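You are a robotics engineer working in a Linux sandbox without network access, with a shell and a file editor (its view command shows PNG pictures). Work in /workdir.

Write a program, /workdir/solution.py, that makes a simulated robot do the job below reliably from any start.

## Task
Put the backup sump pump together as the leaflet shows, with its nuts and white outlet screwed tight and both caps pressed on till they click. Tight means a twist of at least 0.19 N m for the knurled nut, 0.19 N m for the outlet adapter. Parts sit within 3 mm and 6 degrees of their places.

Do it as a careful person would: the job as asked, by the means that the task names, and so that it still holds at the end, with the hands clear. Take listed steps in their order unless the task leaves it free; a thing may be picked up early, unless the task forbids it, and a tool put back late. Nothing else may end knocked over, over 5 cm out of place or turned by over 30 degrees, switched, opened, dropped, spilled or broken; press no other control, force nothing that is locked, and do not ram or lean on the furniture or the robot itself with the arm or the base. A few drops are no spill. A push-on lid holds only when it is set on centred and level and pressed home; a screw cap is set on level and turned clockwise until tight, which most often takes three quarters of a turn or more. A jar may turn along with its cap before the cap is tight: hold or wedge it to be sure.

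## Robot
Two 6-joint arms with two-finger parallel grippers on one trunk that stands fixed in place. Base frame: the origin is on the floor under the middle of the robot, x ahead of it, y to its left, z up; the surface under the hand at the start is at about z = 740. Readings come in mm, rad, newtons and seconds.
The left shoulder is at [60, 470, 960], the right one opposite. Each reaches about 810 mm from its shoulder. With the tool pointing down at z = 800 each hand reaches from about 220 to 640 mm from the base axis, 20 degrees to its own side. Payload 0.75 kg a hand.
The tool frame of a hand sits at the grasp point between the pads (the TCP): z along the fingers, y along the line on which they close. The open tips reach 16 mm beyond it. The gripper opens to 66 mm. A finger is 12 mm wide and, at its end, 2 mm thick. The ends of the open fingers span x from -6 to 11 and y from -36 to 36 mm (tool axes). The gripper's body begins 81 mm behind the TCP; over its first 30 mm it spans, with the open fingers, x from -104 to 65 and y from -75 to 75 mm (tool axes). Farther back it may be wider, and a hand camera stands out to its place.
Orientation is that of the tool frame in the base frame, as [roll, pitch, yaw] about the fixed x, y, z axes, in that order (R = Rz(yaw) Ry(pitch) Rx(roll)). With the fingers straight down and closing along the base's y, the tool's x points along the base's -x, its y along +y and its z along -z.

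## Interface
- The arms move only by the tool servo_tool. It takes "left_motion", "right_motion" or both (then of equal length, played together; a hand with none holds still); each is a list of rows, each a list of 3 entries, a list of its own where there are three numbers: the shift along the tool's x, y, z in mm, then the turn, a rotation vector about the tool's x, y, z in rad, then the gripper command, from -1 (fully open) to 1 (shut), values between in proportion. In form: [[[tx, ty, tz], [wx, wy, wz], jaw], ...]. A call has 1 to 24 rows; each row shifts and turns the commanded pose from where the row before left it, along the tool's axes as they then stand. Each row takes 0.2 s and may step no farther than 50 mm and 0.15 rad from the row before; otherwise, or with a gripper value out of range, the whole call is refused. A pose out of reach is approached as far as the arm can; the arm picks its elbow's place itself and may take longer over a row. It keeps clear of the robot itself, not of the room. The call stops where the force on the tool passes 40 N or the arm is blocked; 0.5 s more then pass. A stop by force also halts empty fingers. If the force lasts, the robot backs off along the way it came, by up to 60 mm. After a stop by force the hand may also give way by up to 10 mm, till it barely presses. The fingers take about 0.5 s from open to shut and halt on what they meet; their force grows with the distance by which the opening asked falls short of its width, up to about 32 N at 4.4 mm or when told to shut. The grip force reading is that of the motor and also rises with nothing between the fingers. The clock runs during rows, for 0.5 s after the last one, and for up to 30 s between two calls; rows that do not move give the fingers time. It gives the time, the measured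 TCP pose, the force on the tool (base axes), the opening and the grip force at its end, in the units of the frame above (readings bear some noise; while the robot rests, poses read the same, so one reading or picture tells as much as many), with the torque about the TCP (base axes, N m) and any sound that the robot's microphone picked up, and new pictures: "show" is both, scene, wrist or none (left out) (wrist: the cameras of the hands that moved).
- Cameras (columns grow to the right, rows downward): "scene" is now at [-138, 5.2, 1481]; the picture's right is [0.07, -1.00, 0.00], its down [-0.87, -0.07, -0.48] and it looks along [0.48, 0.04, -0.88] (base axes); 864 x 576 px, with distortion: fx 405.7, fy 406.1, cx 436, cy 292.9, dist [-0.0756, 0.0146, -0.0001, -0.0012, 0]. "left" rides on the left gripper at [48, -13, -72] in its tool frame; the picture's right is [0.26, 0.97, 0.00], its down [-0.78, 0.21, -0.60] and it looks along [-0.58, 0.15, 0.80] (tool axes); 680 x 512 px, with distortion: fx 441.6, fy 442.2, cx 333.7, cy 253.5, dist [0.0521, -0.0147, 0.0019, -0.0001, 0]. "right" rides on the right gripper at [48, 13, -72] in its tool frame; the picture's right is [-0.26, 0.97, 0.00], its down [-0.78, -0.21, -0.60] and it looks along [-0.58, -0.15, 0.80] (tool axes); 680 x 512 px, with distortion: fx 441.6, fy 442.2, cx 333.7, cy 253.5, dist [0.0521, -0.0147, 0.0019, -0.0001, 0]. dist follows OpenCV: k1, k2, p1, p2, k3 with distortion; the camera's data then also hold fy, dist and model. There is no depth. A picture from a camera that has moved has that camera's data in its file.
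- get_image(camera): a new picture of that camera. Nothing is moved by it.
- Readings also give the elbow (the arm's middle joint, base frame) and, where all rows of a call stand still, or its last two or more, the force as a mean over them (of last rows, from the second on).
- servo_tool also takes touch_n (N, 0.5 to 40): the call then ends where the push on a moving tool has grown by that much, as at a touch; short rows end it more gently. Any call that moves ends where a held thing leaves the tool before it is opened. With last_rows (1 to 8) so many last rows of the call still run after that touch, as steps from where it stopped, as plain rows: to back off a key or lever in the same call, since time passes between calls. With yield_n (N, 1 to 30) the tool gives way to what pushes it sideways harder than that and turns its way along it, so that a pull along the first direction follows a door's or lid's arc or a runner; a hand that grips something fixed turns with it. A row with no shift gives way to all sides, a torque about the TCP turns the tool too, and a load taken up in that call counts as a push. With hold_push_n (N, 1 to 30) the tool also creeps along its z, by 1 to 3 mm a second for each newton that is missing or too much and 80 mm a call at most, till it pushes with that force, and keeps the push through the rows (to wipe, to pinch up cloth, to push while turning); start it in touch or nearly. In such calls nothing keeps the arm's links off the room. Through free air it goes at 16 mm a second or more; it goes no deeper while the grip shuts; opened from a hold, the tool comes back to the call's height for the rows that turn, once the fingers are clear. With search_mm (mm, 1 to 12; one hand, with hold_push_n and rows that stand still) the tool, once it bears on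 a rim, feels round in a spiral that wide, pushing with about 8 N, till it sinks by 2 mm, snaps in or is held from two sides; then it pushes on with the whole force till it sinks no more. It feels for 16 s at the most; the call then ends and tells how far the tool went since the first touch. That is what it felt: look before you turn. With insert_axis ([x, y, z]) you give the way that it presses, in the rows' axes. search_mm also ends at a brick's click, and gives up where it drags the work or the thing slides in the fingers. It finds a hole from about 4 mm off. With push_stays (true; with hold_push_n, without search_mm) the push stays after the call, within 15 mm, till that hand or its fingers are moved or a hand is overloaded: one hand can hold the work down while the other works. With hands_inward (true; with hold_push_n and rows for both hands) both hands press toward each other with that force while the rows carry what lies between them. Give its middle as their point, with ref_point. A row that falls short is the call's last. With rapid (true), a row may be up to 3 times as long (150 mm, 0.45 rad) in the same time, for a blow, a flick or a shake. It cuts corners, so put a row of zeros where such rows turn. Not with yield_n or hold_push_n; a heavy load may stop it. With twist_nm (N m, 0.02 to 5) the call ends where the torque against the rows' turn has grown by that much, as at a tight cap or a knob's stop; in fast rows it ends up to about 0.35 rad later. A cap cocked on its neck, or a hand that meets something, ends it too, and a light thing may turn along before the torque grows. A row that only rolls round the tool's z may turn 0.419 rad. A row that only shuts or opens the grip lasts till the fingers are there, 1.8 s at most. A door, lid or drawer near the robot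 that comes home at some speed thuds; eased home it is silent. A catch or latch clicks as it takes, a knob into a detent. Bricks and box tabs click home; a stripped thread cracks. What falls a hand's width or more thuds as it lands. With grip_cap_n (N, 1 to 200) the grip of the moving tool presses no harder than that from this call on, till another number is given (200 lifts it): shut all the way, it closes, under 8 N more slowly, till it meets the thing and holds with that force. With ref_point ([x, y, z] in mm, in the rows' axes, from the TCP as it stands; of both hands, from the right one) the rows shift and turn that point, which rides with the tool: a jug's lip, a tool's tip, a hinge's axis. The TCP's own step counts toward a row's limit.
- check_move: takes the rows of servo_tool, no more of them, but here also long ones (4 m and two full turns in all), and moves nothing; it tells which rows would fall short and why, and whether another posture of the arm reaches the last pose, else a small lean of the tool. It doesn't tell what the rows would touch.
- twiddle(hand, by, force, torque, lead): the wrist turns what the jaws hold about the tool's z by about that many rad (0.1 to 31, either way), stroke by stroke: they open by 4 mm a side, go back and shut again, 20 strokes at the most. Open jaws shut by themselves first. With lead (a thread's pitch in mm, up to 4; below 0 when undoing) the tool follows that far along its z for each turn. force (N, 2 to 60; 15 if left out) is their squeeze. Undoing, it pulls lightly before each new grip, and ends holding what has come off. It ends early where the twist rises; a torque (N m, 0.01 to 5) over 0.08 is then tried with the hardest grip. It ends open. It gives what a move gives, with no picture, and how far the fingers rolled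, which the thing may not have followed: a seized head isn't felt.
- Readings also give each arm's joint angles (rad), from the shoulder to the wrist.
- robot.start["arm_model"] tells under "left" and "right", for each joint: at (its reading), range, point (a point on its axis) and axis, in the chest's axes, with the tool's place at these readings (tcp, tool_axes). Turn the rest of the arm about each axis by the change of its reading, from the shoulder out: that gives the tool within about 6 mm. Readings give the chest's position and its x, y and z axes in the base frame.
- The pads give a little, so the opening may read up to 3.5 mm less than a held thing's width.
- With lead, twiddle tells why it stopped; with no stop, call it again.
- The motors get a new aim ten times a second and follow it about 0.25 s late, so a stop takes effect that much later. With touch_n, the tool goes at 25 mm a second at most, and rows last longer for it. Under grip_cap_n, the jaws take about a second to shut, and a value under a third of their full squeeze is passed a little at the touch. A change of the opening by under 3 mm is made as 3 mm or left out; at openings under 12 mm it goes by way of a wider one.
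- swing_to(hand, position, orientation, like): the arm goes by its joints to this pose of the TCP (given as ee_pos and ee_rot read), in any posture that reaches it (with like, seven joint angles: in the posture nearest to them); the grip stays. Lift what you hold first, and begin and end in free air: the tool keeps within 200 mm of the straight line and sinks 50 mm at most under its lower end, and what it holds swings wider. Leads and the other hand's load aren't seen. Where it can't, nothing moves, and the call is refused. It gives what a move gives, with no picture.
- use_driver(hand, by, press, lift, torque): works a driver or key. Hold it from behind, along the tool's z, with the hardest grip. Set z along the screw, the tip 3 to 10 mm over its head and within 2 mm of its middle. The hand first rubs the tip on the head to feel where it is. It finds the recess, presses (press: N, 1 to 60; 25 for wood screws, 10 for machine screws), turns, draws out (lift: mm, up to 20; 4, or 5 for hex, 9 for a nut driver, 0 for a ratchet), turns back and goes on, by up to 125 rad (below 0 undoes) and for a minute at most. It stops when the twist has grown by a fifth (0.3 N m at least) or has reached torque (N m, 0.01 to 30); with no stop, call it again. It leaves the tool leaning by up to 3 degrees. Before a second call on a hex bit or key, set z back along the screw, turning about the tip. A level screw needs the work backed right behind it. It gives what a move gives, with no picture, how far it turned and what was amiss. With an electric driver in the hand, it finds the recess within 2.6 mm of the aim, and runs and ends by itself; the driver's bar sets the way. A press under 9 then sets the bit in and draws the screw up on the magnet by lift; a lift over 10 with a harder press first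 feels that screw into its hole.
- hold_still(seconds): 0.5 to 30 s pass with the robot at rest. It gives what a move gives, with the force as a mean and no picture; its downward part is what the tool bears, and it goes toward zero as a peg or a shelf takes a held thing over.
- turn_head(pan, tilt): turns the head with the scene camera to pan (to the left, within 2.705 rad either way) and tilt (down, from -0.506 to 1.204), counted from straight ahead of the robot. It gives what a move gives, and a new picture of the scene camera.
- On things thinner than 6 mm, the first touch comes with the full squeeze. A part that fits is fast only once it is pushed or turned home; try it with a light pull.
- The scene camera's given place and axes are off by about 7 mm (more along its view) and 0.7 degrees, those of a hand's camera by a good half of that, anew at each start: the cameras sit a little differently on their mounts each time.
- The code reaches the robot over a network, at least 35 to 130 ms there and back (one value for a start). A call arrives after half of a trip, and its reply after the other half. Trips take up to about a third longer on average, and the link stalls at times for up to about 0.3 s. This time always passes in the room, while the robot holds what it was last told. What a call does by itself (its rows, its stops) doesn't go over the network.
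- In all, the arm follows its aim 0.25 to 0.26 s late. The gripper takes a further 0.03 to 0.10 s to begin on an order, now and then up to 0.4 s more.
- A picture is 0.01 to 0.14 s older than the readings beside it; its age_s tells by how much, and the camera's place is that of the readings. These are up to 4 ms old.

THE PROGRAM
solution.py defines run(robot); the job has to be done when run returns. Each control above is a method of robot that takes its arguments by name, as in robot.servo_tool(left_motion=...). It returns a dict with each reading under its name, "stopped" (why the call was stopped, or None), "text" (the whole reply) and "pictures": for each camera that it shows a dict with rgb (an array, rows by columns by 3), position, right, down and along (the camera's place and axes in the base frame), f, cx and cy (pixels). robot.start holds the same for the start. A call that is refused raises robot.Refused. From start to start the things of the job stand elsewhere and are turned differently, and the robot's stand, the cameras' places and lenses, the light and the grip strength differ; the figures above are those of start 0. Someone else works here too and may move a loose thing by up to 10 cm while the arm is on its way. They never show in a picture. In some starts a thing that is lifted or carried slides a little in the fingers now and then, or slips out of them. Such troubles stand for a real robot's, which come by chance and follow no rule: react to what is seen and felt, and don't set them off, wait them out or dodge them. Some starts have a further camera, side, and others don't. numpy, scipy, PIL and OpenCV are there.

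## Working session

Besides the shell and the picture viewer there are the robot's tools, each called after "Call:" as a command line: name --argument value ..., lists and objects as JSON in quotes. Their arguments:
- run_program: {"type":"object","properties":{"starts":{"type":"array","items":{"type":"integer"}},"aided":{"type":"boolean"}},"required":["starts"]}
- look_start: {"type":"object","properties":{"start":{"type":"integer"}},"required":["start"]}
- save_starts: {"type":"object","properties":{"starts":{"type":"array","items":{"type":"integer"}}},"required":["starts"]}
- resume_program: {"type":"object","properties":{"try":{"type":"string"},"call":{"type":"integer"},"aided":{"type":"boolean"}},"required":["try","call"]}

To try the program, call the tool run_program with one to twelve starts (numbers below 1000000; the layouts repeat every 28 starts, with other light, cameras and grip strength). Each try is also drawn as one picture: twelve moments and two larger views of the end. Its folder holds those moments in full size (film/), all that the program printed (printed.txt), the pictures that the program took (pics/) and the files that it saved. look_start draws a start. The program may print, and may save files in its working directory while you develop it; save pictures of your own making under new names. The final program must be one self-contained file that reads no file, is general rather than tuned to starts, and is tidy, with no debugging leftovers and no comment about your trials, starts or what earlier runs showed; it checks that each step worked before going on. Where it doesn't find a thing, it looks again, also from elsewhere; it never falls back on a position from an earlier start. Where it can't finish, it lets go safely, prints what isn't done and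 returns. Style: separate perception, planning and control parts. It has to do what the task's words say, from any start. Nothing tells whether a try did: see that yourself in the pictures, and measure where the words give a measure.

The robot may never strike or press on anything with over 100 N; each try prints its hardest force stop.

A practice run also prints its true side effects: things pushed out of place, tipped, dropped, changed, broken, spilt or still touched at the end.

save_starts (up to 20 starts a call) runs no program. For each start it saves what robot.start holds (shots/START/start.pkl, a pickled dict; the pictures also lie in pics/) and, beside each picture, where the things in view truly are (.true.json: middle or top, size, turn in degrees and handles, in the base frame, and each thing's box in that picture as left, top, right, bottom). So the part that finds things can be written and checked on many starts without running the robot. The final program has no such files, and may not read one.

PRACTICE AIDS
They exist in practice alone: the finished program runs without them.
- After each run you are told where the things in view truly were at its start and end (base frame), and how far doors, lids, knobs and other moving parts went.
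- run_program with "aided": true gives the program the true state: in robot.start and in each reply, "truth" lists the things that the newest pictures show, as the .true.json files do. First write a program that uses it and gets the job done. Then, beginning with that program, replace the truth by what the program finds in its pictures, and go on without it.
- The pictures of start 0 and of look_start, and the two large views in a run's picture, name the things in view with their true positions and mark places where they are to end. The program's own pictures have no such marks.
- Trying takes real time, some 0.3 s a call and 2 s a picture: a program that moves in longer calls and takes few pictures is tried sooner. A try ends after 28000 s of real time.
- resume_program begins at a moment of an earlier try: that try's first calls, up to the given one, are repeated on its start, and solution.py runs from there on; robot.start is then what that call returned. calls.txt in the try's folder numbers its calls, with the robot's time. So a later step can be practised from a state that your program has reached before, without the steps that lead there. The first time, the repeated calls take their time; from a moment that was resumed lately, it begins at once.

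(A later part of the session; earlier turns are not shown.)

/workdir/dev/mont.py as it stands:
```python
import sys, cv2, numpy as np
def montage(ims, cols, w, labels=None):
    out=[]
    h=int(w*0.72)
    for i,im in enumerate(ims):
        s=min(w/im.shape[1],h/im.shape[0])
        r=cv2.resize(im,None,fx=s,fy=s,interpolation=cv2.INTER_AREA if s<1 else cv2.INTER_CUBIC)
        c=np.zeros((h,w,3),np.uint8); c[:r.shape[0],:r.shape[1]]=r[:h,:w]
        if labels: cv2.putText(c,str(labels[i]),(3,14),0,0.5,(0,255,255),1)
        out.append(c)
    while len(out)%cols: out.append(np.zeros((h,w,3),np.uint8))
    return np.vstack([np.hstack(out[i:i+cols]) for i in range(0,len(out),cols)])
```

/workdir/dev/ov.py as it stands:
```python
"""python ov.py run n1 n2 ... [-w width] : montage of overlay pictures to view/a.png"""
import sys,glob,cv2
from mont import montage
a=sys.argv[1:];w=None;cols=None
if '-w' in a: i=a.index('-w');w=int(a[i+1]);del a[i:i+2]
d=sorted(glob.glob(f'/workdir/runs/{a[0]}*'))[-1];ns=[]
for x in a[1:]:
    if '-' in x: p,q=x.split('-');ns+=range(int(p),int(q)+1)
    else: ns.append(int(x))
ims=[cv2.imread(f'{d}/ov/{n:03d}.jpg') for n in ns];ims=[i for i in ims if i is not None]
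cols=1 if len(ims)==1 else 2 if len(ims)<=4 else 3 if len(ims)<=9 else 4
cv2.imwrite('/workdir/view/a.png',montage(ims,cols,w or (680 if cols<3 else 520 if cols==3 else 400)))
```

View /workdir/view/a.png

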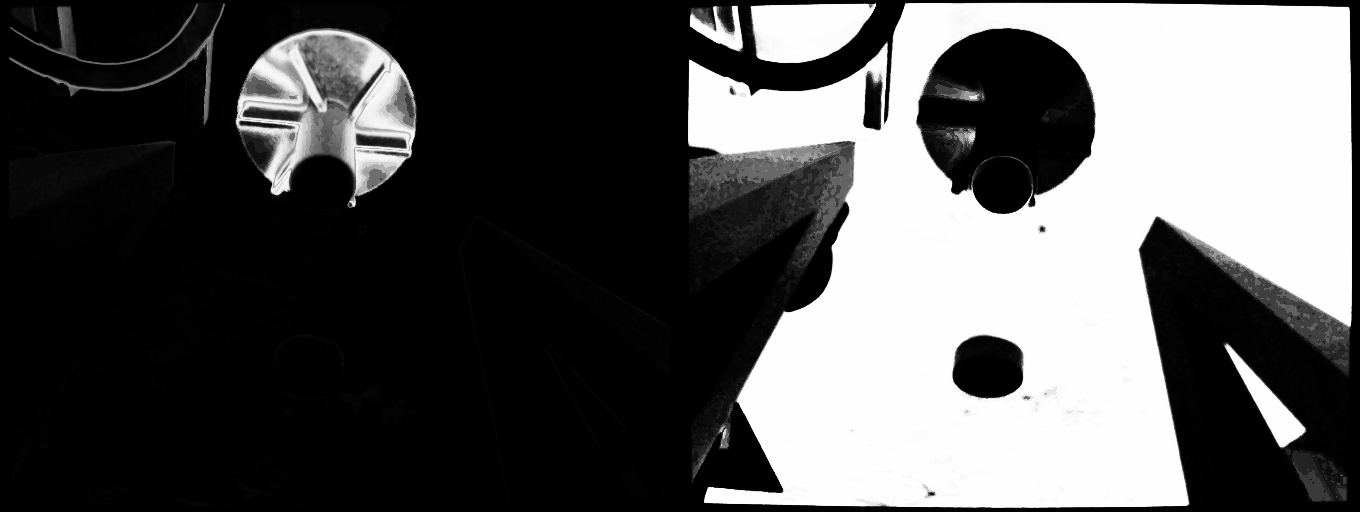

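```bash
cd /workdir/dev; grep -E "^ *(723|725|729|731)\.[0-9]" ../runs/047_start0/log.txt | cut -c1-150 | head -50; W=170 ./lg 047_start0 | grep -B16 -A24 "SETBACK the adapter" | cut -c1-170; python ov.py 047_start0 118 119 -w 560
```

```text
 723.5         nut q1.00 c0.85 s0 n73 sh0.92
 723.5         housing q0.84 c0.59 s0 n309 sh0.78
 723.5         motor q0.54 c0.68 s0 n78 sh0.68
 723.5         cap q0.96 c0.85 s0 n50 sh1.00
 723.5     pic 118 right seen housing cap nut motor | miss
 723.5   at [ 0.1  0.7 14.4] tilt 0.15 [0. 0.]
 723.5   settle [-0.7  0.1 -0.6]
 725.2         motor q0.78 c0.60 s1 n9 sh0.60
 725.2         housing q0.96 c0.60 s3 n54 sh1.00
 725.2         cap q0.97 c0.69 s0 n50 sh1.00
 725.2         nut q0.10 c0.10 s4 n48 sh1.00
 725.2         nut q0.50 c0.21 s9 n24 sh1.00
 725.2         nut q0.23 c0.19 s9 n45 sh1.00
 725.2         nut q0.33 c0.20 s6 n21 sh1.00
 725.2     pic 119 right seen housing cap motor | miss
 725.2 SETBACK the nut is not seen where it should be
 729.5 search [] left 78.24 [501.5 313.6 945.6]
 731.0   stop stopped in row 1 (right hand): the held thing left the tool; the commanded pose is now the measured one F [0.5, 0.3, -0.2] M [-0.09, 0.0
 731.7   anchor None [-0.  -0.1  0.1  0.1 -0.2 -0. ] F [0.6, 2.6, -2.7] M [0.08, -0.09, -0.05]
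 731.7 SETBACK the right arm was stopped on its way
1098.4     pic 157 right seen housing cap poppet | miss
1098.4   rests [-0.1 -0.1 -0.3] tilt 0.7
1098.4    TRUE pump housing in housing [0. 0. 0.] foot [740.0, 824.0] tilt 0 yaw 91.0
1098.4    TRUE check poppet in housing [117.    1.1  36. ] foot [776.0, 814.0] tilt 0 yaw 6.0
1099.7 [real 1569] CHECKPOINT fit poppet call 470 1099.7_3865_1620
1099.7 [real 1569] ===== adapter
1099.7 leg adapter right goal 3.33 goal [0.  1.3] lean 41.0
1109.4     pic 158 right seen stop riser adapter | miss
1111.2     pic 159 right seen stop riser adapter | miss
1111.2   settle [-0.8 -0.6 -0.5]
1112.9     pic 160 right seen riser adapter | miss
1112.9   settle [-1.4  0.6 -0.8]
1113.9   settle [-3.1 -0.  -3.2]
1114.6   settle [-3.5 -1.2 -1.5]
1116.9   shut adapter 41.4 32.4
1118.6     pic 161 right seen riser | miss adapter1
1118.6 SETBACK the adapter is not seen where it should be
1122.1 search [] left 67.81 [376.7 -90.7 888.6]
1140.7     pic 162 left seen float rack rod riser stop | miss adapter1
1140.7 search [] left 28.29 [437.4 -89.5 904.2]
1146.1     pic 163 left seen float rack rod riser housing stop | miss adapter1
1146.1 [real 1614] ===== adapter
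1169.0     pic 164 right seen adapter | miss
1170.6     pic 165 right seen adapter | miss
1170.6   at [ 0.1 -3.2 25.9] tilt 0.48 [0. 0.]
1171.9     pic 166 right seen cap adapter | miss
1171.9   at [-0.3 -2.4 16.4] tilt 0.39 [0. 0.]
1171.9   settle [ 2.4 -0.3  1.4]
1172.9   settle [ 2.  -0.8 -0.9]
1173.9   settle [-0.3 -2.7 -3.3]
1176.0     pic 167 right seen cap adapter | miss
1176.0   lowered [ 0.9 -0.8 10.7] tilt 1.56 [-0.3, 1.3, 3.9]
1176.0    TRUE pump housing in housing [0. 0. 0.] foot [740.0, 824.0] tilt 0 yaw 91.0
1176.0    TRUE outlet adapter in housing [120.   -2.   60.5] foot [800.0, 849.0] tilt 1 yaw -148.0
1177.5     pic 168 right seen adapter | miss
1177.5   at [-0.1 -1.9 23.5] tilt 0.58 [0. 0.]
1178.7     pic 169 right seen adapter | miss
1178.7   at [ 1.8 -1.  18. ] tilt 0.86 [0. 0.]
1178.7   settle [1.  1.8 3. ]
1179.7   settle [-0.5 -0.7 -2.1]
1180.4   settle [ 0.3  0.1 -0.7]
```

View /workdir/view/a.png

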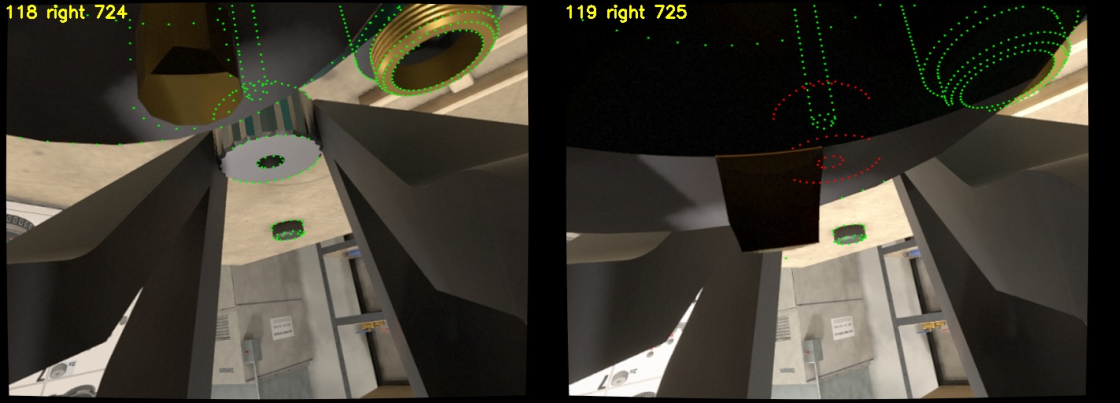

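```bash
cd /workdir/dev; grep -E "^ *(1118|1112)\.[0-9]" ../runs/047_start0/log.txt | cut -c1-150 | head -50; python ov.py 047_start0 160 161 -w 560; sed -n 1,300p src/50_plan.py; sed -n '/^def cast_scene/,/^def pixel_motion/p' src/30_vision.py
```

```text
1112.9         adapter q0.72 c0.35 s0 n493 sh0.86
1112.9         riser q1.00 c0.36 s1 n100 sh0.97
1112.9     pic 160 right seen riser adapter | miss
1112.9   settle [-1.4  0.6 -0.8]
1118.6         adapter q0.33 c0.34 s10 n376 sh0.83
1118.6         riser q0.91 c0.52 s1 n49 sh0.37
1118.6         adapter q0.53 c0.32 s4 n387 sh0.80
1118.6         adapter q0.22 c0.39 s10 n324 sh0.77
1118.6         adapter q0.09 c0.51 s10 n213 sh0.72
1118.6         adapter q0.23 c0.55 s20 n252 sh0.68
1118.6         adapter q0.29 c0.34 s3 n238 sh0.84
1118.6         adapter q0.35 c0.34 s10 n384 sh0.83
1118.6     pic 161 right seen riser | miss adapter1
1118.6 SETBACK the adapter is not seen where it should be


# ======================================================================================
# Planning: holds, free space and paths
# ======================================================================================

JOINT_LOW = np.array([-2.9, -1.6, 0.0, -2.8, 0.18, -2.9])
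JOINT_HIGH = np.array([2.9, 1.29, 2.9, 2.8, 2.1, 2.9])
LOWEST_SHOULDER, LEAST_BEND = 1.2, 0.28
EASY_TORQUE, LIFTING_TORQUE = 11.5, 12.7
DECK = (178.0, 885.0)
LEANS = np.radians([0, 10, 19, 27, 34, 41, 48, 54, -15, -30, -45])
SPINS = turn(Z, np.arange(24) * np.pi / 12)


@dataclass
class Grip:
    """The fingers meet a part this high, this far from their tips and this far from its axis.

    A part that is to be handed over may be taken at one of the lower heights. To be turned over, it is taken at the
    shallow height and depth, which leave room for the fingertips whichever way it rests.
    """
    width: float
    height: float
    depth: float
    offset: float = 0.0
    play: float = 20.0
    lower: tuple = ()
    shallow: tuple = ()
    widest: float = 0.0
    mass: float = 0.0

    @property
    def opening(self):
        return min(self.width + self.play, OPEN)

    def fits(self, width):
        """Whether fingers that have shut to this width hold the part."""
        return self.width - 5 < width < max(self.width, self.widest) + 3

    def holds(self, leans=LEANS, spins=SPINS, height=None, depth=None, tilt=0.0):
        """Tool poses in the part's frame, for each lean and side and for each spin about the part's axis."""
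        pinch = shift((depth or self.depth) * UP - PAD_TIP)
        sides = (self.offset, -self.offset) if self.offset else (0,)
        return np.array([spins @ shift((0, y, height or self.height)) @ turn(X, -np.sign(y) * tilt) @ pointing(0, lean) @ pinch
                         for lean in leans for y in sides])


GRIPS = {
    'housing': Grip(35, 35, 9, offset=58.5, play=18),
    'shaft': Grip(8, 68, 7, play=18, lower=(28,), shallow=(28, 3.5)),
    'impeller': Grip(24, 40, 10, shallow=(36, 5)),
    'ring': Grip(7.3, 4, 3.5, offset=49.3, play=16),
    'motor': Grip(56, 45, 13, mass=0.72),
    'nut': Grip(24.4, 11.5, 5.5, shallow=(9.5, 3.5)),
    'poppet': Grip(11.8, 33, 5.5, shallow=(25, 3.5)),
    'adapter': Grip(43, 37, 9, shallow=(15, 6), widest=51.6),
    'riser': Grip(33.4, 62, 13, lower=(22,), shallow=(45, 8)),
    'rod': Grip(8, 118, 11, lower=(52, 76), shallow=(76, 3.5)),
    'bumper': Grip(22, 9, 5.5, shallow=(8, 3.5)),
    'float': Grip(48, 33, 11, shallow=(28, 7)),
    'cap': Grip(49.4, 10.5, 6.5, shallow=(9.5, 4)),
    'stop': Grip(20.8, 10.5, 6.5, shallow=(9.5, 3.5)),
}


def part_spheres(shape, pose):
    """Small spheres on the rims of a part's solids."""
    points = [(x, y, z) + radius * direction for x, y, _, radius, low, high in shape.solids
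              for z in np.linspace(low, high, 2 + int((high - low) / 25))
              for direction in heading(np.linspace(0, 2 * np.pi, 4 + int(radius / 3), endpoint=False))]
    return np.c_[carry(pose, np.array(points)), np.zeros(len(points))]


def footprint(shape, pose):
    """Discs (x, y, top, radius) that cover a body as seen from above."""
    top = carry(pose, shape.hull)[:, Z].max()
    return [(*spot(pose, (x, y, z))[:2], top if lies(pose) else pose[2, 3] + high, radius)
            for x, y, _, radius, low, high in shape.solids for z in np.linspace(low, high, 1 + lies(pose) * int(2 + (high - low) / 25))]


def padded(spheres):
    """Radii of a hand's spheres, with an allowance that grows away from the fingertips."""
    return spheres[:, 3] + 0.035 * norm(spheres[:, :3] - FINGERTIP * UP)


class Space:
    """What a hand has to keep clear of: bodies (shape, pose), and the other hand if that is named."""

    def __init__(self, world, bench, but=(), extra=(), other=None):
        self.world, self.bench, self.other = world, bench, other
        self.bodies = [(thing.shape, thing.pose) for thing in world.known(but) if not thing.in_hand] + list(extra)

    def distance(self, points, limit=70.0):
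        """Signed distance of points from all things, the bench top, the tall furniture and the robot's deck."""
        x, _, z = points.T
        nearest = np.minimum(z - TABLE + 3, corner_distance(x - DECK[0], z - DECK[1]))
        nearest = np.minimum(nearest, self.bench.at(self.bench.room, points))
        for shape, pose in self.bodies:
            hull = carry(pose, shape.hull)
            near = np.flatnonzero(((points > hull.min(0) - limit) & (points < hull.max(0) + limit)).all(1))
            nearest[near] = np.minimum(nearest[near], shape.distance(carry(inverse(pose), points[near])))
        if self.other:
            arm = self.world.arms[self.other]
            spheres, local = hand_spheres(self.other, arm.width), carry(inverse(arm.tool()), points)
            near = np.flatnonzero(norm(local) < 300)
            nearest[near] = np.minimum(nearest[near], (cdist(local[near], spheres[:, :3]) - padded(spheres)).min(1))
        return nearest

    def clearance(self, tools, spheres):
        """The least gap of the spheres at each tool pose."""
        centres = carry(tools, spheres[:, :3])
        return (self.distance(centres.reshape(-1, 3)).reshape(centres.shape[:-1]) - padded(spheres)).min(-1)

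    def posture_cost(self, hand, tools):
        """How awkward the arm is at each tool pose: much so if it would fall a little short, infinitely if far."""
        joints, bend = self.world.arms[hand].readings_for(tools)
        shoulder, forearm, wrist, roll = (joints[..., i] for i in (1, 3, 4, 5))
        cost = (6 * np.maximum(0, 0.6 - bend) + 50 * np.maximum(0, shoulder - 1.12) + 0.5 * forearm ** 2 + 0.12 * roll ** 2
                + 2 * np.maximum(0, 0.8 - wrist) + 15 * np.maximum(0, 0.42 - wrist) + 1.2 * tilt_of(tools @ turn(Y, np.pi))
                + 12 * (shoulder > LOWEST_SHOULDER))
        reached = (bend > LEAST_BEND) & ((joints > JOINT_LOW) & (joints < JOINT_HIGH)).all(-1)
        return np.where(reached, cost, np.inf)

    def cost(self, hand, tools, width, rise, mass=0.0):
        """Cost of being at each tool pose, and that much above it, with the fingers this wide; infinite if it can't be."""
        cost = np.maximum(self.posture_cost(hand, tools), self.posture_cost(hand, lift(rise) @ tools))
        if mass:
            cost += 2.5 * np.maximum(0, shoulder_torque(self.world.arms[hand].readings_for(tools)[0], mass) - EASY_TORQUE)
        reached = np.isfinite(cost)
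        cost[reached] += gap_cost(self.clearance(tools[reached], hand_spheres(hand, width)))
        return cost

    def taking_cost(self, hand, tools, grip):
        """Cost of coming to each tool pose along the fingers' line, and of lifting a part from there."""
        cost = self.cost(hand, tools, grip.opening, 40, grip.mass)
        leaning = np.isfinite(cost) & (tools[..., 2, 2] > -0.85)
        for back in (40, 80):
            cost[leaning] += gap_cost(self.clearance(tools[leaning] @ lift(-back), hand_spheres(hand, grip.opening))) / 2
        return cost


def gap_cost(gap):
    return np.where(gap > 0.5, 0.35 * np.maximum(0, 7 - gap), 20 - 5 * gap) + np.where(gap > -2, 0, np.inf)


def cheapest(cost):
    return np.unravel_index(np.argmin(cost), np.shape(cost))


def between(start, end, step, angle=0.1):
    """Poses along the straight way from one pose to another, without the first."""
    offset, twist = end[:3, 3] - start[:3, 3], to_twist(inverse(start) @ end)
    count = int(max(norm(offset) / step, norm(twist[3:]) / angle)) + 1
    return np.array([shift(offset * k) @ start @ from_twist(np.r_[0, 0, 0, twist[3:] * k])
                     for k in np.arange(1, count + 1) / count])


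def within_reach(arm, tool):
    """A tool pose, drawn towards the shoulder as far as the arm needs."""
    inward = heading(bearing(SHOULDER[arm.hand] - spot(tool, (0, 0, -HAND_LENGTH))))
    options = shift(np.outer(np.arange(0, 200, 2.0), inward)) @ tool
    joints, bend = arm.readings_for(options)
    return options[np.argmax((bend > 0.6 * LEAST_BEND) & (joints[:, 1] < LOWEST_SHOULDER + 0.012))]


def plan_path(space, arm, goal, spheres):
    """Joint readings along a way to a tool pose: direct if that is clear, else up, over and down."""
    start, best = arm.tool(), (-np.inf, None)
    for height in (0, 800, 830, 870, 910, 950, 1000, 1060):
        up, over = (within_reach(arm, lift(max(0.0, height - tool[2, 3])) @ tool) for tool in (start, goal))
        rising, sinking = (arm.readings_for(between(a, b, 25))[0] for a, b in ((start, up), (over, goal)))
        first, last = rising[-1], arm.readings_for(over)[0]
        count = int(np.abs((last - first) * (1.6, 1.6, 1.2, 1, 1, 0.8)).max() / 0.05) + 1
        joints = np.vstack([rising, np.linspace(first, last, count + 1)[1:], sinking])
        joints[:, 4] = np.minimum(joints[:, 4], JOINT_HIGH[4] + 0.04)
        tools = arm.tool(joints)
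        from_ends = np.minimum(norm(tools[:, :3, 3] - start[:3, 3]), norm(tools[:, :3, 3] - goal[:3, 3]))
        gaps = space.clearance(np.array([start, *tools]), spheres)
        wanted = np.minimum(min(gaps[0], gaps[-1]) - 2 + 0.12 * from_ends, 28)
        spare = (gaps[1:] - wanted).min()
        best = max(best, (spare, joints), key=lambda option: option[0])
        if spare >= 0:
            break
    return best[1]


FIRST_VIEWS = (((470, 300), 350, -0.1, 1.3), ((640, 220), 430, 0.2, 0.5), ((600, -50), 450, 0.3, -0.3),
               ((330, -50), 420, 0.0, 0.6), ((340, 170), 400, -0.25, -0.7))


def viewing(hand, targets, distance, lean, spin):
    """Tool poses from which the hand's camera has these points in view, above the gap between the fingers."""
    sight = spot(nominal_mount(hand), unit(np.array([0, -0.25, 1])) * distance)
    return shift(targets) @ pointing(bearing(targets - SHOULDER[hand]), lean) @ turn(Z, spin * SIDE[hand]) @ shift(-sight)


def close_view(space, thing, hands, chance):
    """The hand and the tool pose for a close look at a part, one of the good ones by chance; None if no hand gets near it."""
    options = []
    for hand in hands:
        ways = list(itertools.product((180, 220, 270), (-0.3, 0.1, 0.4, 0.7), (-0.7, 0.0, 0.7, 1.3)))
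        tools = np.array([viewing(hand, thing.middle, *way) for way in ways])
        eyes = (tools @ nominal_mount(hand))[:, :3, 3]
        sight = space.distance(np.linspace(thing.middle + 25 * UP, eyes, 12).reshape(-1, 3)).reshape(12, -1).min(0)
        cost = space.posture_cost(hand, tools) + 0.04 * np.array(ways)[:, 0] + 0.3 * np.maximum(0, 22 - sight)
        cost += chance.uniform(0, 3, len(cost))
        cost[space.clearance(tools, hand_spheres(hand, OPEN)) < 20] = np.inf
        options += [(cost.min(), hand, tools[cost.argmin()])] if np.isfinite(cost.min()) else []
    return min(options, key=lambda option: option[0], default=[None] * 3)[1:]


def best_view(space, hand, window, interest):
    """The tool pose whose picture, masked like the window, shows most of what is of interest; and how much."""
    points, weights = space.bench.points[::4, ::4].reshape(-1, 3), interest[::4, ::4].ravel()
    points, weights = (values[weights > 0.02 * weights.max()] for values in (points, weights))
    targets = space.bench.points[8::14, 8::14].reshape(-1, 3)
    ways = itertools.product((300, 400), (-0.3, 0.1, 0.5), (-0.7, 0.3, 1.3))
    tools = np.concatenate([viewing(hand, targets, *way) for way in ways])
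    tools = tools[space.posture_cost(hand, tools) < 3]
    tools = tools[space.clearance(tools, hand_spheres(hand, OPEN)) > 25]
    gains = well_shown(window, carry(inverse(tools @ nominal_mount(hand)), points)) @ weights
    return gains.max(), tools[gains.argmax()]


# ======================================================================================
# Planning: how each part gets to its seat
# ======================================================================================

RESTAGING, HANDING_OVER = 5.0, 7.0
STROKE_STEP = np.radians(5)
MEETING_PLACE = np.array([370.0, 0.0, 990.0])


@dataclass
class Seat:
    """A part's place in the frame of the part that takes it, with heights above that place.

    At the entry the two parts first meet, and at the release the fingers let go. A part with a pitch is then screwed
    down, and one that clicks is pressed on.
    """
    name: str
    base: str
    place: tuple
    entry: float
    release: float = 0.0
    pitch: float = 0.0
    clicks: bool = False


SEATS = [
    Seat('shaft', 'housing', (0, 0, 6), 18), Seat('impeller', 'shaft', (0, 0, 18), 58),
    Seat('ring', 'housing', (0, 0, 46), 4, 4), Seat('motor', 'housing', (0, 0, 52), 32),
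    *[Seat('nut', 'housing', (x, y, 72), 12, 6, pitch=1.0) for x, y in STUDS],
    Seat('poppet', 'housing', (*OUTLET, 36), 18), Seat('adapter', 'housing', (*OUTLET, 50), 12, 7, pitch=2.2),
    Seat('riser', 'adapter', (0, 0, 25), 22), Seat('rod', 'housing', (*SOCKET, 8), 22),
    Seat('bumper', 'rod', (0, 0, 22), 113, 4), Seat('float', 'rod', (0, 0, 36), 99),
    Seat('cap', 'motor', (0, 0, 62), 11, 3, clicks=True), Seat('stop', 'rod', (0, 0, 125), 10, 2, clicks=True),
]


@dataclass
class Leg:
    """One carry of a part: the hand, its pose in the part's frame, and where to: 'goal', 'bench' or 'hand'."""
    cost: float
    hand: str = None
    hold: np.ndarray = None
    to: str = 'goal'
    site: np.ndarray = None


def blindness(hand, name, holds):
    """Cost of holds in which the hand's camera doesn't see the foot of the part: it is above the picture, or behind the fingers."""
    x, y, z = np.moveaxis(inverse(holds @ nominal_mount(hand))[..., :3, 3], -1, 0)
    elevation = np.arctan2(-y, z)
    return 8 * np.clip(np.abs(elevation) - 0.42, 0, 0.3) + (name in IN_RACK) * (2 * ((elevation < 0.3) | (elevation > 0.55)) + 14 * (elevation < 0.17))


def delivery_costs(space, thing, goal, rise):
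    """For each hand and each of a part's usual holds, the cost of bringing the part down to a goal."""
    grip = GRIPS[thing.name]
    holds = grip.holds()
    costs = np.array([space.cost(hand, goal @ holds, grip.width + 8, rise, grip.mass) + blindness(hand, thing.name, holds[:, :1])
                      for hand in SIDE])
    return np.broadcast_to(costs.min(-1, keepdims=True), costs.shape) if thing.shape.round else costs


def first_leg(holds, taking, to_go, sites, tables, last='goal', ends=()):
    """The first carry of the cheapest route, given for each hand and hold the costs of taking a part and of its last carry.

    On the way it may be set down at sites, which have such a table of costs each. The route may also stop at the first sites, the ends.
    """
    target = np.full(to_go.shape, -1)
    for _ in range(4 * bool(sites)):
        remaining = (tables + to_go).min((1, 2, 3), keepdims=True)
        remaining[:len(ends)] = 0
        onward = tables + remaining + RESTAGING
        target, to_go = np.where(onward.min(0) < to_go, onward.argmin(0), target), np.minimum(onward.min(0), to_go)
    best = cheapest(taking + to_go)
    index = np.broadcast_to(target, taking.shape)[best]
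def cast_scene(scene, rays):
    """Depth, index in the scene (-1 for none), face and material that each ray meets first."""
    depth = np.full(len(rays), np.inf)
    owner, face, material = np.full(len(rays), -1), np.zeros(len(rays), int), np.zeros(len(rays), int)
    for index, (shape, pose) in enumerate(scene):
        middle = spot(pose, (0, 0, shape.height / 2))
        near = np.flatnonzero(middle @ middle - (rays @ middle) ** 2 < shape.radius ** 2 + shape.height ** 2 / 4 + 4)
        if len(near):
            distance, hit = shape.cast(inverse(pose)[:3, 3], rays[near] @ pose[:3, :3])
            first = distance < depth[near]
            near, hit = near[first], hit[first]
            depth[near], owner[near], face[near], material[near] = distance[first], index, hit, shape.materials[hit]
    return depth, owner, face, material


def visible_edges(picture, shape, pose, others):
    """Edge points of a shape that the picture should show: points, pixels, normals and the materials on both sides."""
    eye = inverse(pose)[:3, 3]
    scene = [(shape, pose)] + others
    points, tangents, outward = shape.outline(eye, 5 * norm(eye - (0, 0, shape.height / 2)) / picture.lens[0, 0])
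    placed = carry(pose, points + 0.08 * outward)
    shown = np.flatnonzero((placed[:, 2] > 20) & picture.at(picture.free, picture.project(placed)))
    shown = shown[cast_scene(scene, unit(placed[shown]))[0] > norm(placed[shown])]
    points, pixels = points[shown], picture.project(carry(pose, points[shown]))
    normals = unit(picture.project(carry(pose, points + 0.1 * tangents[shown])) - pixels)[:, ::-1] * (-1, 1)
    beside = np.vstack([pixels + normals * offset for offset in (-0.6, 0.6, -2.2, 2.2)])
    _, owner, face, material = (layer.reshape(4, -1) for layer in cast_scene(scene, picture.rays(beside)))
    face = face + 1000 * owner
    clean = (face[0] != face[1]) & (material[:2] == material[2:]).all(0)
    clean &= (material[0] != material[1]) | (face[:2] == face[2:]).all(0)
    return points[clean], pixels[clean], normals[clean], material[0, clean], material[1, clean]


def pixel_motion(picture, pose, points, directions):
```

View /workdir/view/a.png

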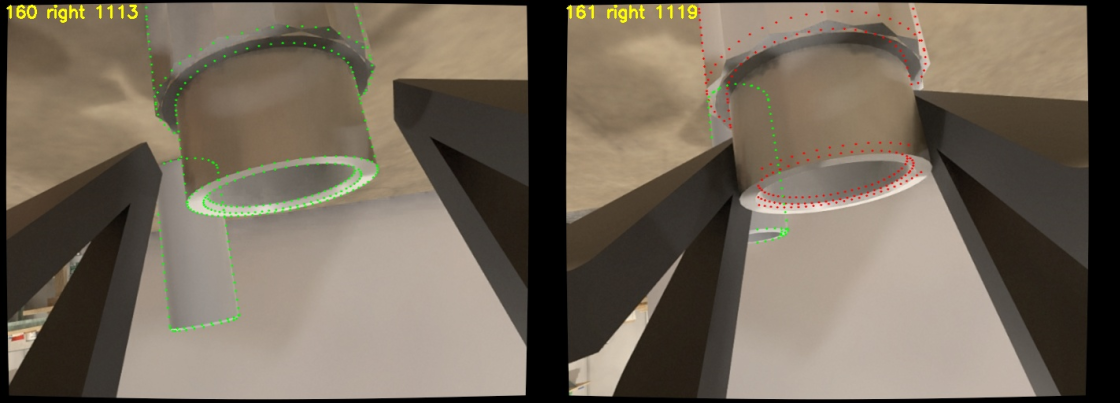

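```bash
cd /workdir/dev; sed -n 300,580p src/50_plan.py
```

```text
    index = np.broadcast_to(target, taking.shape)[best]
    return Leg((taking + to_go)[best], list(SIDE)[best[0]], holds[best[1:]], *([last] if index < 0 else ['bench', sites[index]]))


def plan_leg(space, thing, to_go, spots=()):
    """The first carry of the cheapest route to a goal, by way of free spots on the bench if that is cheaper."""
    grip = GRIPS[thing.name]
    holds = grip.holds()

    def costs(site):
        return np.array([space.taking_cost(hand, site @ holds, grip) for hand in SIDE])

    taking = costs(thing.pose)
    if not len(spots) or (taking + to_go).min() <= to_go.min() + RESTAGING:
        return first_leg(holds, taking, to_go, [], None)
    tables = np.array([costs(site) for site in spots])
    if thing.shape.round:
        return first_leg(holds, taking, to_go, spots, tables.min(-1, keepdims=True))
    tables = np.array([np.roll(table, -k, -1) for table in tables for k in range(0, len(SPINS), 3)])
    return first_leg(holds, taking, to_go, [site @ spin for site in spots for spin in SPINS[::3]], tables)


def plan_meeting(space, thing, giver, given, to_go):
    """How the other hand takes a part out of the giver's hold: the cost, the part's pose in the air and the new hold."""
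    grip, taker = GRIPS[thing.name], OTHER[giver]
    cost = to_go[list(SIDE).index(taker)]
    cost = (cost if thing.name in IN_RACK else np.minimum(cost, 2 * RESTAGING + 4 * np.abs(LEANS)[:, None])).ravel()
    holds, cost = grip.holds().reshape(-1, 4, 4)[np.isfinite(cost)], cost[np.isfinite(cost)]
    giving, taking = hand_spheres(giver, grip.width + 12), hand_spheres(taker, grip.opening)
    gaps = np.full(len(holds), np.inf)
    for giver_back, taker_back in ((0, 0), (0, 25), (0, 55), (25, 0), (55, 0)):
        centres = carry(holds @ lift(-taker_back), taking[:, :3]).reshape(-1, 3)
        distances = cdist(centres, carry(given @ lift(-giver_back), giving[:, :3])) - padded(giving)
        gaps = np.minimum(gaps, (distances.min(1).reshape(len(holds), len(taking)) - padded(taking)).min(1))
    cost = cost + gap_cost(gaps - 2)
    best = np.argsort(cost)[:30]
    if not len(best) or np.isinf(cost[best[0]]):
        return np.inf, None, None
    aims = np.concatenate([pointing(np.arange(12) * np.pi / 6, lean) for lean in (0.25, 0.6, 0.95, 1.3)])
    tools = (shift(MEETING_PLACE) @ aims[:, None] @ SPINS[::2]).reshape(-1, 4, 4)
    tools = tools[space.posture_cost(giver, tools) < 5]
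    takers = tools[:, None] @ inverse(given) @ holds[best]
    crossing = sum(np.maximum(0, 70 - SIDE[hand] * spot(poses, -HAND_LENGTH * UP)[..., 1])
                   for hand, poses in ((giver, tools[:, None]), (taker, takers)))
    total = (space.posture_cost(giver, tools)[:, None] + cost[best] + 0.05 * crossing
             + np.maximum(space.posture_cost(taker, takers), space.posture_cost(taker, takers @ lift(-70))))
    offer, hold = cheapest(total)
    return total.min(), tools[offer] @ inverse(given), holds[best[hold]]


def plan_handover(space, thing, to_go):
    """The cheapest way to pick a part up so that the other hand can take it over."""
    grip, options = GRIPS[thing.name], []
    for hand, height in itertools.product(SIDE, grip.lower):
        holds = grip.holds(np.r_[LEANS, np.radians([64, 75])], height=height)
        costs = space.taking_cost(hand, thing.pose @ holds, grip)
        options += [(row.min(), hand, circuit[row.argmin()]) for row, circuit in zip(costs, holds) if np.isfinite(row.min())]
    legs = [Leg(cost + HANDING_OVER + plan_meeting(space, thing, hand, hold, to_go)[0], hand, hold, 'hand')
            for cost, hand, hold in options]
    return min(legs, key=lambda leg: leg.cost, default=Leg(np.inf))


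def free_spots(space, thing, remoteness, count=8):
    """Poses on the bare bench top with room for the fingers, the least remote first."""
    points = space.bench.points[::3, ::3].reshape(-1, 3)
    points = points[space.bench.at(space.bench.bare, points) > thing.shape.radius + 14]
    for body in space.bodies:
        for x, y, top, radius in footprint(*body):
            points = points[norm(points[:, :2] - (x, y)) > radius + thing.shape.radius + 16 + 0.25 * min(top - TABLE, 160)]
    spots = []
    while len(points) and len(spots) < count:
        spots.append(points[remoteness(points).argmin()])
        points = points[norm(points - spots[-1]) > 55]
    return [shift(place) for place in spots]


def lying_sites(space, thing, spots):
    """The poses at these spots in which a part has room to lie on its side."""
    def has_room(site):
        outline = carry(site, thing.shape.hull) * (1, 1, 0) + (TABLE + 40) * UP
        return space.bench.at(space.bench.bare, outline).min() > 14 and space.distance(outline).min() > 25

    return list(filter(has_room, (site @ spin @ rest for site in spots for spin in SPINS[::2] for rest in thing.rests[1:2])))


def plan_righting(space, thing, to_go, lay=False):
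    """The first carry on the cheapest way to get a fallen part upright, onto the bench or into the other hand.

    With lay, the part is upright, and is to be laid down where it can later be righted.
    """
    grip = GRIPS[thing.name]
    holds = grip.holds(np.radians(np.arange(-175, 180, 10)), SPINS, *grip.shallow)

    def costs(site, most_askew=0.15):
        tools, cost = site @ holds, np.full((2, *holds.shape[:2]), np.inf)
        askew = np.abs(tools[..., 2, 1])
        apt = (askew < most_askew) & (tools[..., 2, 2] < -0.3)
        cost[:, apt] = [space.taking_cost(hand, tools[apt], grip) + 20 * askew[apt] for hand in SIDE]
        return cost

    spots = free_spots(space, thing, lambda points: reach_to(points).max(0), 7)
    spots += free_spots(space, thing, lambda points: norm(points - thing.place) + reach_to(points).min(0), 2)
    ends = [] if thing.name in IN_RACK else spots
    sites, taking = ends + lying_sites(space, thing, spots), costs(thing.pose, 0.6)
    tables = np.array([costs(site).min(-1, keepdims=True) for site in sites]).reshape(-1, 2, len(holds), 1)
    passing = np.full(tables.shape[1:], np.inf)
    leg = first_leg(holds, taking, passing, sites, tables, ends=ends)
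    if leg.cost < 30:
        return leg
    easy = np.minimum(tables.min(0, initial=np.inf), taking.min(-1, keepdims=True)) < 12
    for index, lean, _ in np.argwhere(easy):
        passing[index, lean] = HANDING_OVER + plan_meeting(space, thing, list(SIDE)[index], holds[lean, 0], to_go)[0]
    if lay and sites:
        remaining = (tables + passing).min((1, 2, 3))
        return first_leg(holds, taking, np.full(passing.shape, np.inf), sites, tables + remaining[:, None, None, None], ends=sites)
    return Leg(np.inf) if lay else first_leg(holds, taking, passing, sites, tables, 'hand', ends)


def reach_to(points):
    """Level distances of points from the left and the right shoulder."""
    return np.array([norm((points - shoulder)[..., :2]) for shoulder in SHOULDER.values()])


def plan_route(space, thing, goal, rise):
    """The first carry on the cheapest of all routes to a goal."""
    to_go = delivery_costs(space, thing, goal, rise)
    if thing.fallen:
        leg = plan_righting(space, thing, to_go)
    else:
        spots = [] if thing.name in IN_RACK else free_spots(space, thing, lambda points: reach_to(points).max(0))
        leg = plan_leg(space, thing, to_go, spots)
        if leg.cost > to_go.min() + HANDING_OVER + 4:
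            leg = min(leg, plan_handover(space, thing, to_go), key=lambda option: option.cost)
    note('leg', thing.name, leg.hand, leg.to, leg.cost, 'goal', to_go.min((1, 2)), 'lean', leg.hold is not None and np.degrees(np.pi - tilt_of(leg.hold)))
    return leg


def find_hindrance(world, bench, thing, goal, rise, cost):
    """The neighbour without which a part's route would cost much less; None if there is none."""
    neighbours = sorted((other for other in world.known([thing]) if other.loose), key=lambda other: norm(other.place - thing.place))
    return next((other for other in neighbours[:3]
                 if plan_route(Space(world, bench, [other]), thing, goal, rise).cost < cost - 12), None)


def plan_push(space, thing):
    """The hand, and its pose in a part's frame, whose shut fingertips best press on the part's top."""
    holds = Grip(0, thing.shape.height, 0).holds(LEANS[:6])
    cost = np.array([space.cost(hand, thing.pose @ holds, 0, 30) + 4 * tilt_of(holds @ turn(Y, np.pi)) for hand in SIDE])
    best = cheapest(cost)
    return (list(SIDE)[best[0]], holds[best[1:]]) if np.isfinite(cost[best]) else (None, None)


def plan_slide(space, arm, thing):
    """The shift along the bench top that brings a heavy part to where the arm that holds it can lift it."""
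    grip, tool = GRIPS[thing.name], arm.tool()
    spheres = np.vstack([hand_spheres(arm.hand, grip.width), part_spheres(thing.shape, thing.local)])
    directions = heading(bearing(SHOULDER[arm.hand] - thing.place) + np.radians(np.arange(-45, 46, 15)))
    offsets = directions[:, None] * np.arange(0, 200, 10.0)[:, None]
    tools = shift(offsets) @ tool
    gaps = space.clearance(lift(12) @ tools, spheres)
    free = np.minimum.accumulate(gaps, 1) > min(gaps[0, 0] - 1, 6)
    cost = np.maximum(shoulder_torque(arm.readings_for(tools)[0], grip.mass), LIFTING_TORQUE) + 0.002 * norm(offsets)
    return offsets[cheapest(np.where(free, cost, np.inf))]


def best_spin(space, hand, thing, site, rise):
    """The turn about its axis with which a held part is best brought to a site; None if there is no way."""
    spins = turn(Z, np.arange(48) * np.pi / 24) if thing.shape.round else SPINS[:1]
    tools = site @ spins @ inverse(thing.local)
    cost = space.cost(hand, tools, GRIPS[thing.name].width + 8, rise) + 20 * np.abs(tools[:, 2, 1])
    return spins[cost.argmin()] if np.isfinite(cost.min()) else None


def plan_stroke(space, name, site):
    """The hand and the tool poses, in the site's frame, of the widest clockwise stroke on a screw part; and its cost."""
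    grip, options = GRIPS[name], []
    holds = grip.holds(LEANS[:4], turn(Z, -np.arange(72) * STROKE_STEP)) @ shift((1.5, 0, 0))
    for hand, circuit in itertools.product(SIDE, holds):
        cost = space.cost(hand, site @ circuit, grip.width + 7, 15)
        order = np.roll(np.arange(len(circuit)), -cost.argmax())
        runs, count = ndimage.label(cost[order] < 5.5)
        for run in (order[runs == label] for label in range(1, count + 1)):
            run = run[max(0, len(run) - 29) // 2:][:29]
            options.append((40 / len(run) + 0.5 * cost[run].mean() + 6 * tilt_of(circuit[0] @ turn(Y, np.pi)), hand, circuit[run]))
    return min(options, key=lambda option: option[0], default=(np.inf, None, None))


# ======================================================================================
# Planning: drawing the housing within reach
# ======================================================================================

TUG, TUG_SKEWS, TUG_REACH = 28.0, np.radians([-26, 0, 26]), 695.0
SCREW_REACH, CARRY_REACH = 580.0, 555.0


def plan_drag(world, bench, stuck=()):
    """The cheapest series of tugs (hand, direction, pose) on the housing, and the parts that are in its way.

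    The housing is too heavy to lift, and a hand can only draw it roughly towards its own shoulder.
    """
    housing = world['housing']
    things = world.known([housing])
    discs = np.array([(x, y, TABLE, radius + (24 if thing.shape.radius < 45 else 8), index)
                      for index, thing in enumerate(things) for x, y, _, radius in footprint(thing.shape, thing.pose)]
                     + [(*bench.rest, 72, len(things))])
    prices = [np.inf if thing in stuck or thing.name in ('rack', 'ring', *IN_RACK) else 1.5 + 5 * GRIPS[thing.name].mass
              for thing in things]
    prices, axes = prices + [np.inf], housing.pose[:3, :2]
    screws = np.vstack([STUDS, OUTLET]) @ axes.T

    def depths(place):
        local = (discs[:, :3] - place) @ axes
        return discs[:, 3] - housing.shape.distance(np.c_[local, np.full(len(local), 10.0)])

    def awkwardness(place):
        return ((np.maximum(0, reach_to(place + screws).min(0) - SCREW_REACH) ** 2).sum() / 150
                + np.maximum(0, reach_to(place).min(0) - 520) * 0.01
                + np.maximum(0, reach_to(place)[np.argmin(reach_to(world['motor'].place))] - CARRY_REACH) ** 2 / 200)

    allowed = np.maximum(depths(housing.place) + 1, 0)
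    routes = [(0.0, housing.place, (), frozenset())]
    best = (awkwardness(housing.place), (), frozenset())
    for _ in range(10):
        onward = {}
        for (cost, place, tugs, blockers), hand, skew in itertools.product(routes, SIDE, TUG_SKEWS):
            direction = heading(bearing(SHOULDER[hand] - place) + skew)
            there = place + TUG * direction
            if norm((place - SHOULDER[hand])[:2]) > TUG_REACH or bench.at(bench.margin, there) < 80:
                continue
            met = frozenset(discs[depths(there) > allowed, 4].astype(int)) - blockers
            cost += 0.4 + 0.3 * abs(skew) + sum(prices[index] for index in met) + 0.7 * bool(tugs and tugs[-1][0] != hand)
            cell = (hand, *np.rint(there[:2] / 12))
            if cost < min(best[0], onward.get(cell, (np.inf,))[0]):
                onward[cell] = (cost, there, tugs + ((hand, direction, shift(there - housing.place) @ housing.pose),), blockers | met)
        routes = list(onward.values())
        best = min([best] + [(cost + awkwardness(place), *rest) for cost, place, *rest in routes], key=lambda option: option[0])
    return best[1], [things[index] for index in best[2]]


def plan_removal(world, bench, thing, reserved, user):
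    """The carry that takes a part to a near spot that is clear of reserved bodies and that a hand reaches easily."""
    if thing.fallen:
        return plan_righting(Space(world, bench, extra=reserved), thing, np.full((2, len(LEANS), len(SPINS)), np.inf))
    spots = free_spots(Space(world, bench, [thing], reserved), thing,
                       lambda points: norm(points - thing.place) + 3 * np.maximum(0, reach_to(points)[user] - 560), 6)
    space, legs = Space(world, bench), []
    for rank, site in enumerate(spots):
        site = site @ turn(Z, bearing(thing.pose[:3, 0]))
        leg = plan_leg(space, thing, delivery_costs(Space(world, bench, [thing]), thing, site, 40))
        legs.append(Leg(leg.cost + 0.5 * rank, leg.hand, leg.hold, 'bench', site))
    return min(legs, key=lambda leg: leg.cost, default=Leg(np.inf))


def plan_clearing(world, bench, thing, tugs):
    """The carry that takes a part out of the housing's way, towards the hand that will need it."""
    seat = next(seat for seat in SEATS if seat.name == thing.name)
    way = [(SHAPES['housing'], shift(offset) @ pose) for _, _, pose in tugs for offset in 22 * heading(np.arange(4) * np.pi / 2)]
    tower = {'adapter': OUTLET, 'rod': SOCKET}.get(seat.base, seat.place[:2])
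    return plan_removal(world, bench, thing, way, np.argmin(reach_to(spot(tugs[-1][2], (*tower, 0)))))


def plan_tug(space, hand, direction, last=None):
    """The hold on the chamber's wall for a tug in a direction, best like the last one; None if there is none."""
    housing, grip = space.world['housing'], GRIPS['housing']
    holds = np.concatenate([grip.holds(np.radians(np.arange(-30, 31, 10)), turn(Z, np.arange(48) * np.pi / 24), tilt=tilt)
                            for tilt in (0.07, 0.15)]).reshape(-1, 4, 4)
    tools = housing.pose @ holds
    askew = 1 - unit((spot(tools, PAD_TIP) - housing.place) * (1, 1, 0)) @ direction
    cost = (space.cost(hand, tools, grip.opening, 40) + 14 * askew + 12 * np.abs(tools[:, 2, 1])
            + 4 * np.maximum(0, 1.1 - space.world.arms[hand].readings_for(tools)[1]))
    if last is not None:
        cost += 1.0 * (np.abs(holds - last).max((1, 2)) > 1e-6)
    return holds[cost.argmin()] if cost.min() < 20 else None
```

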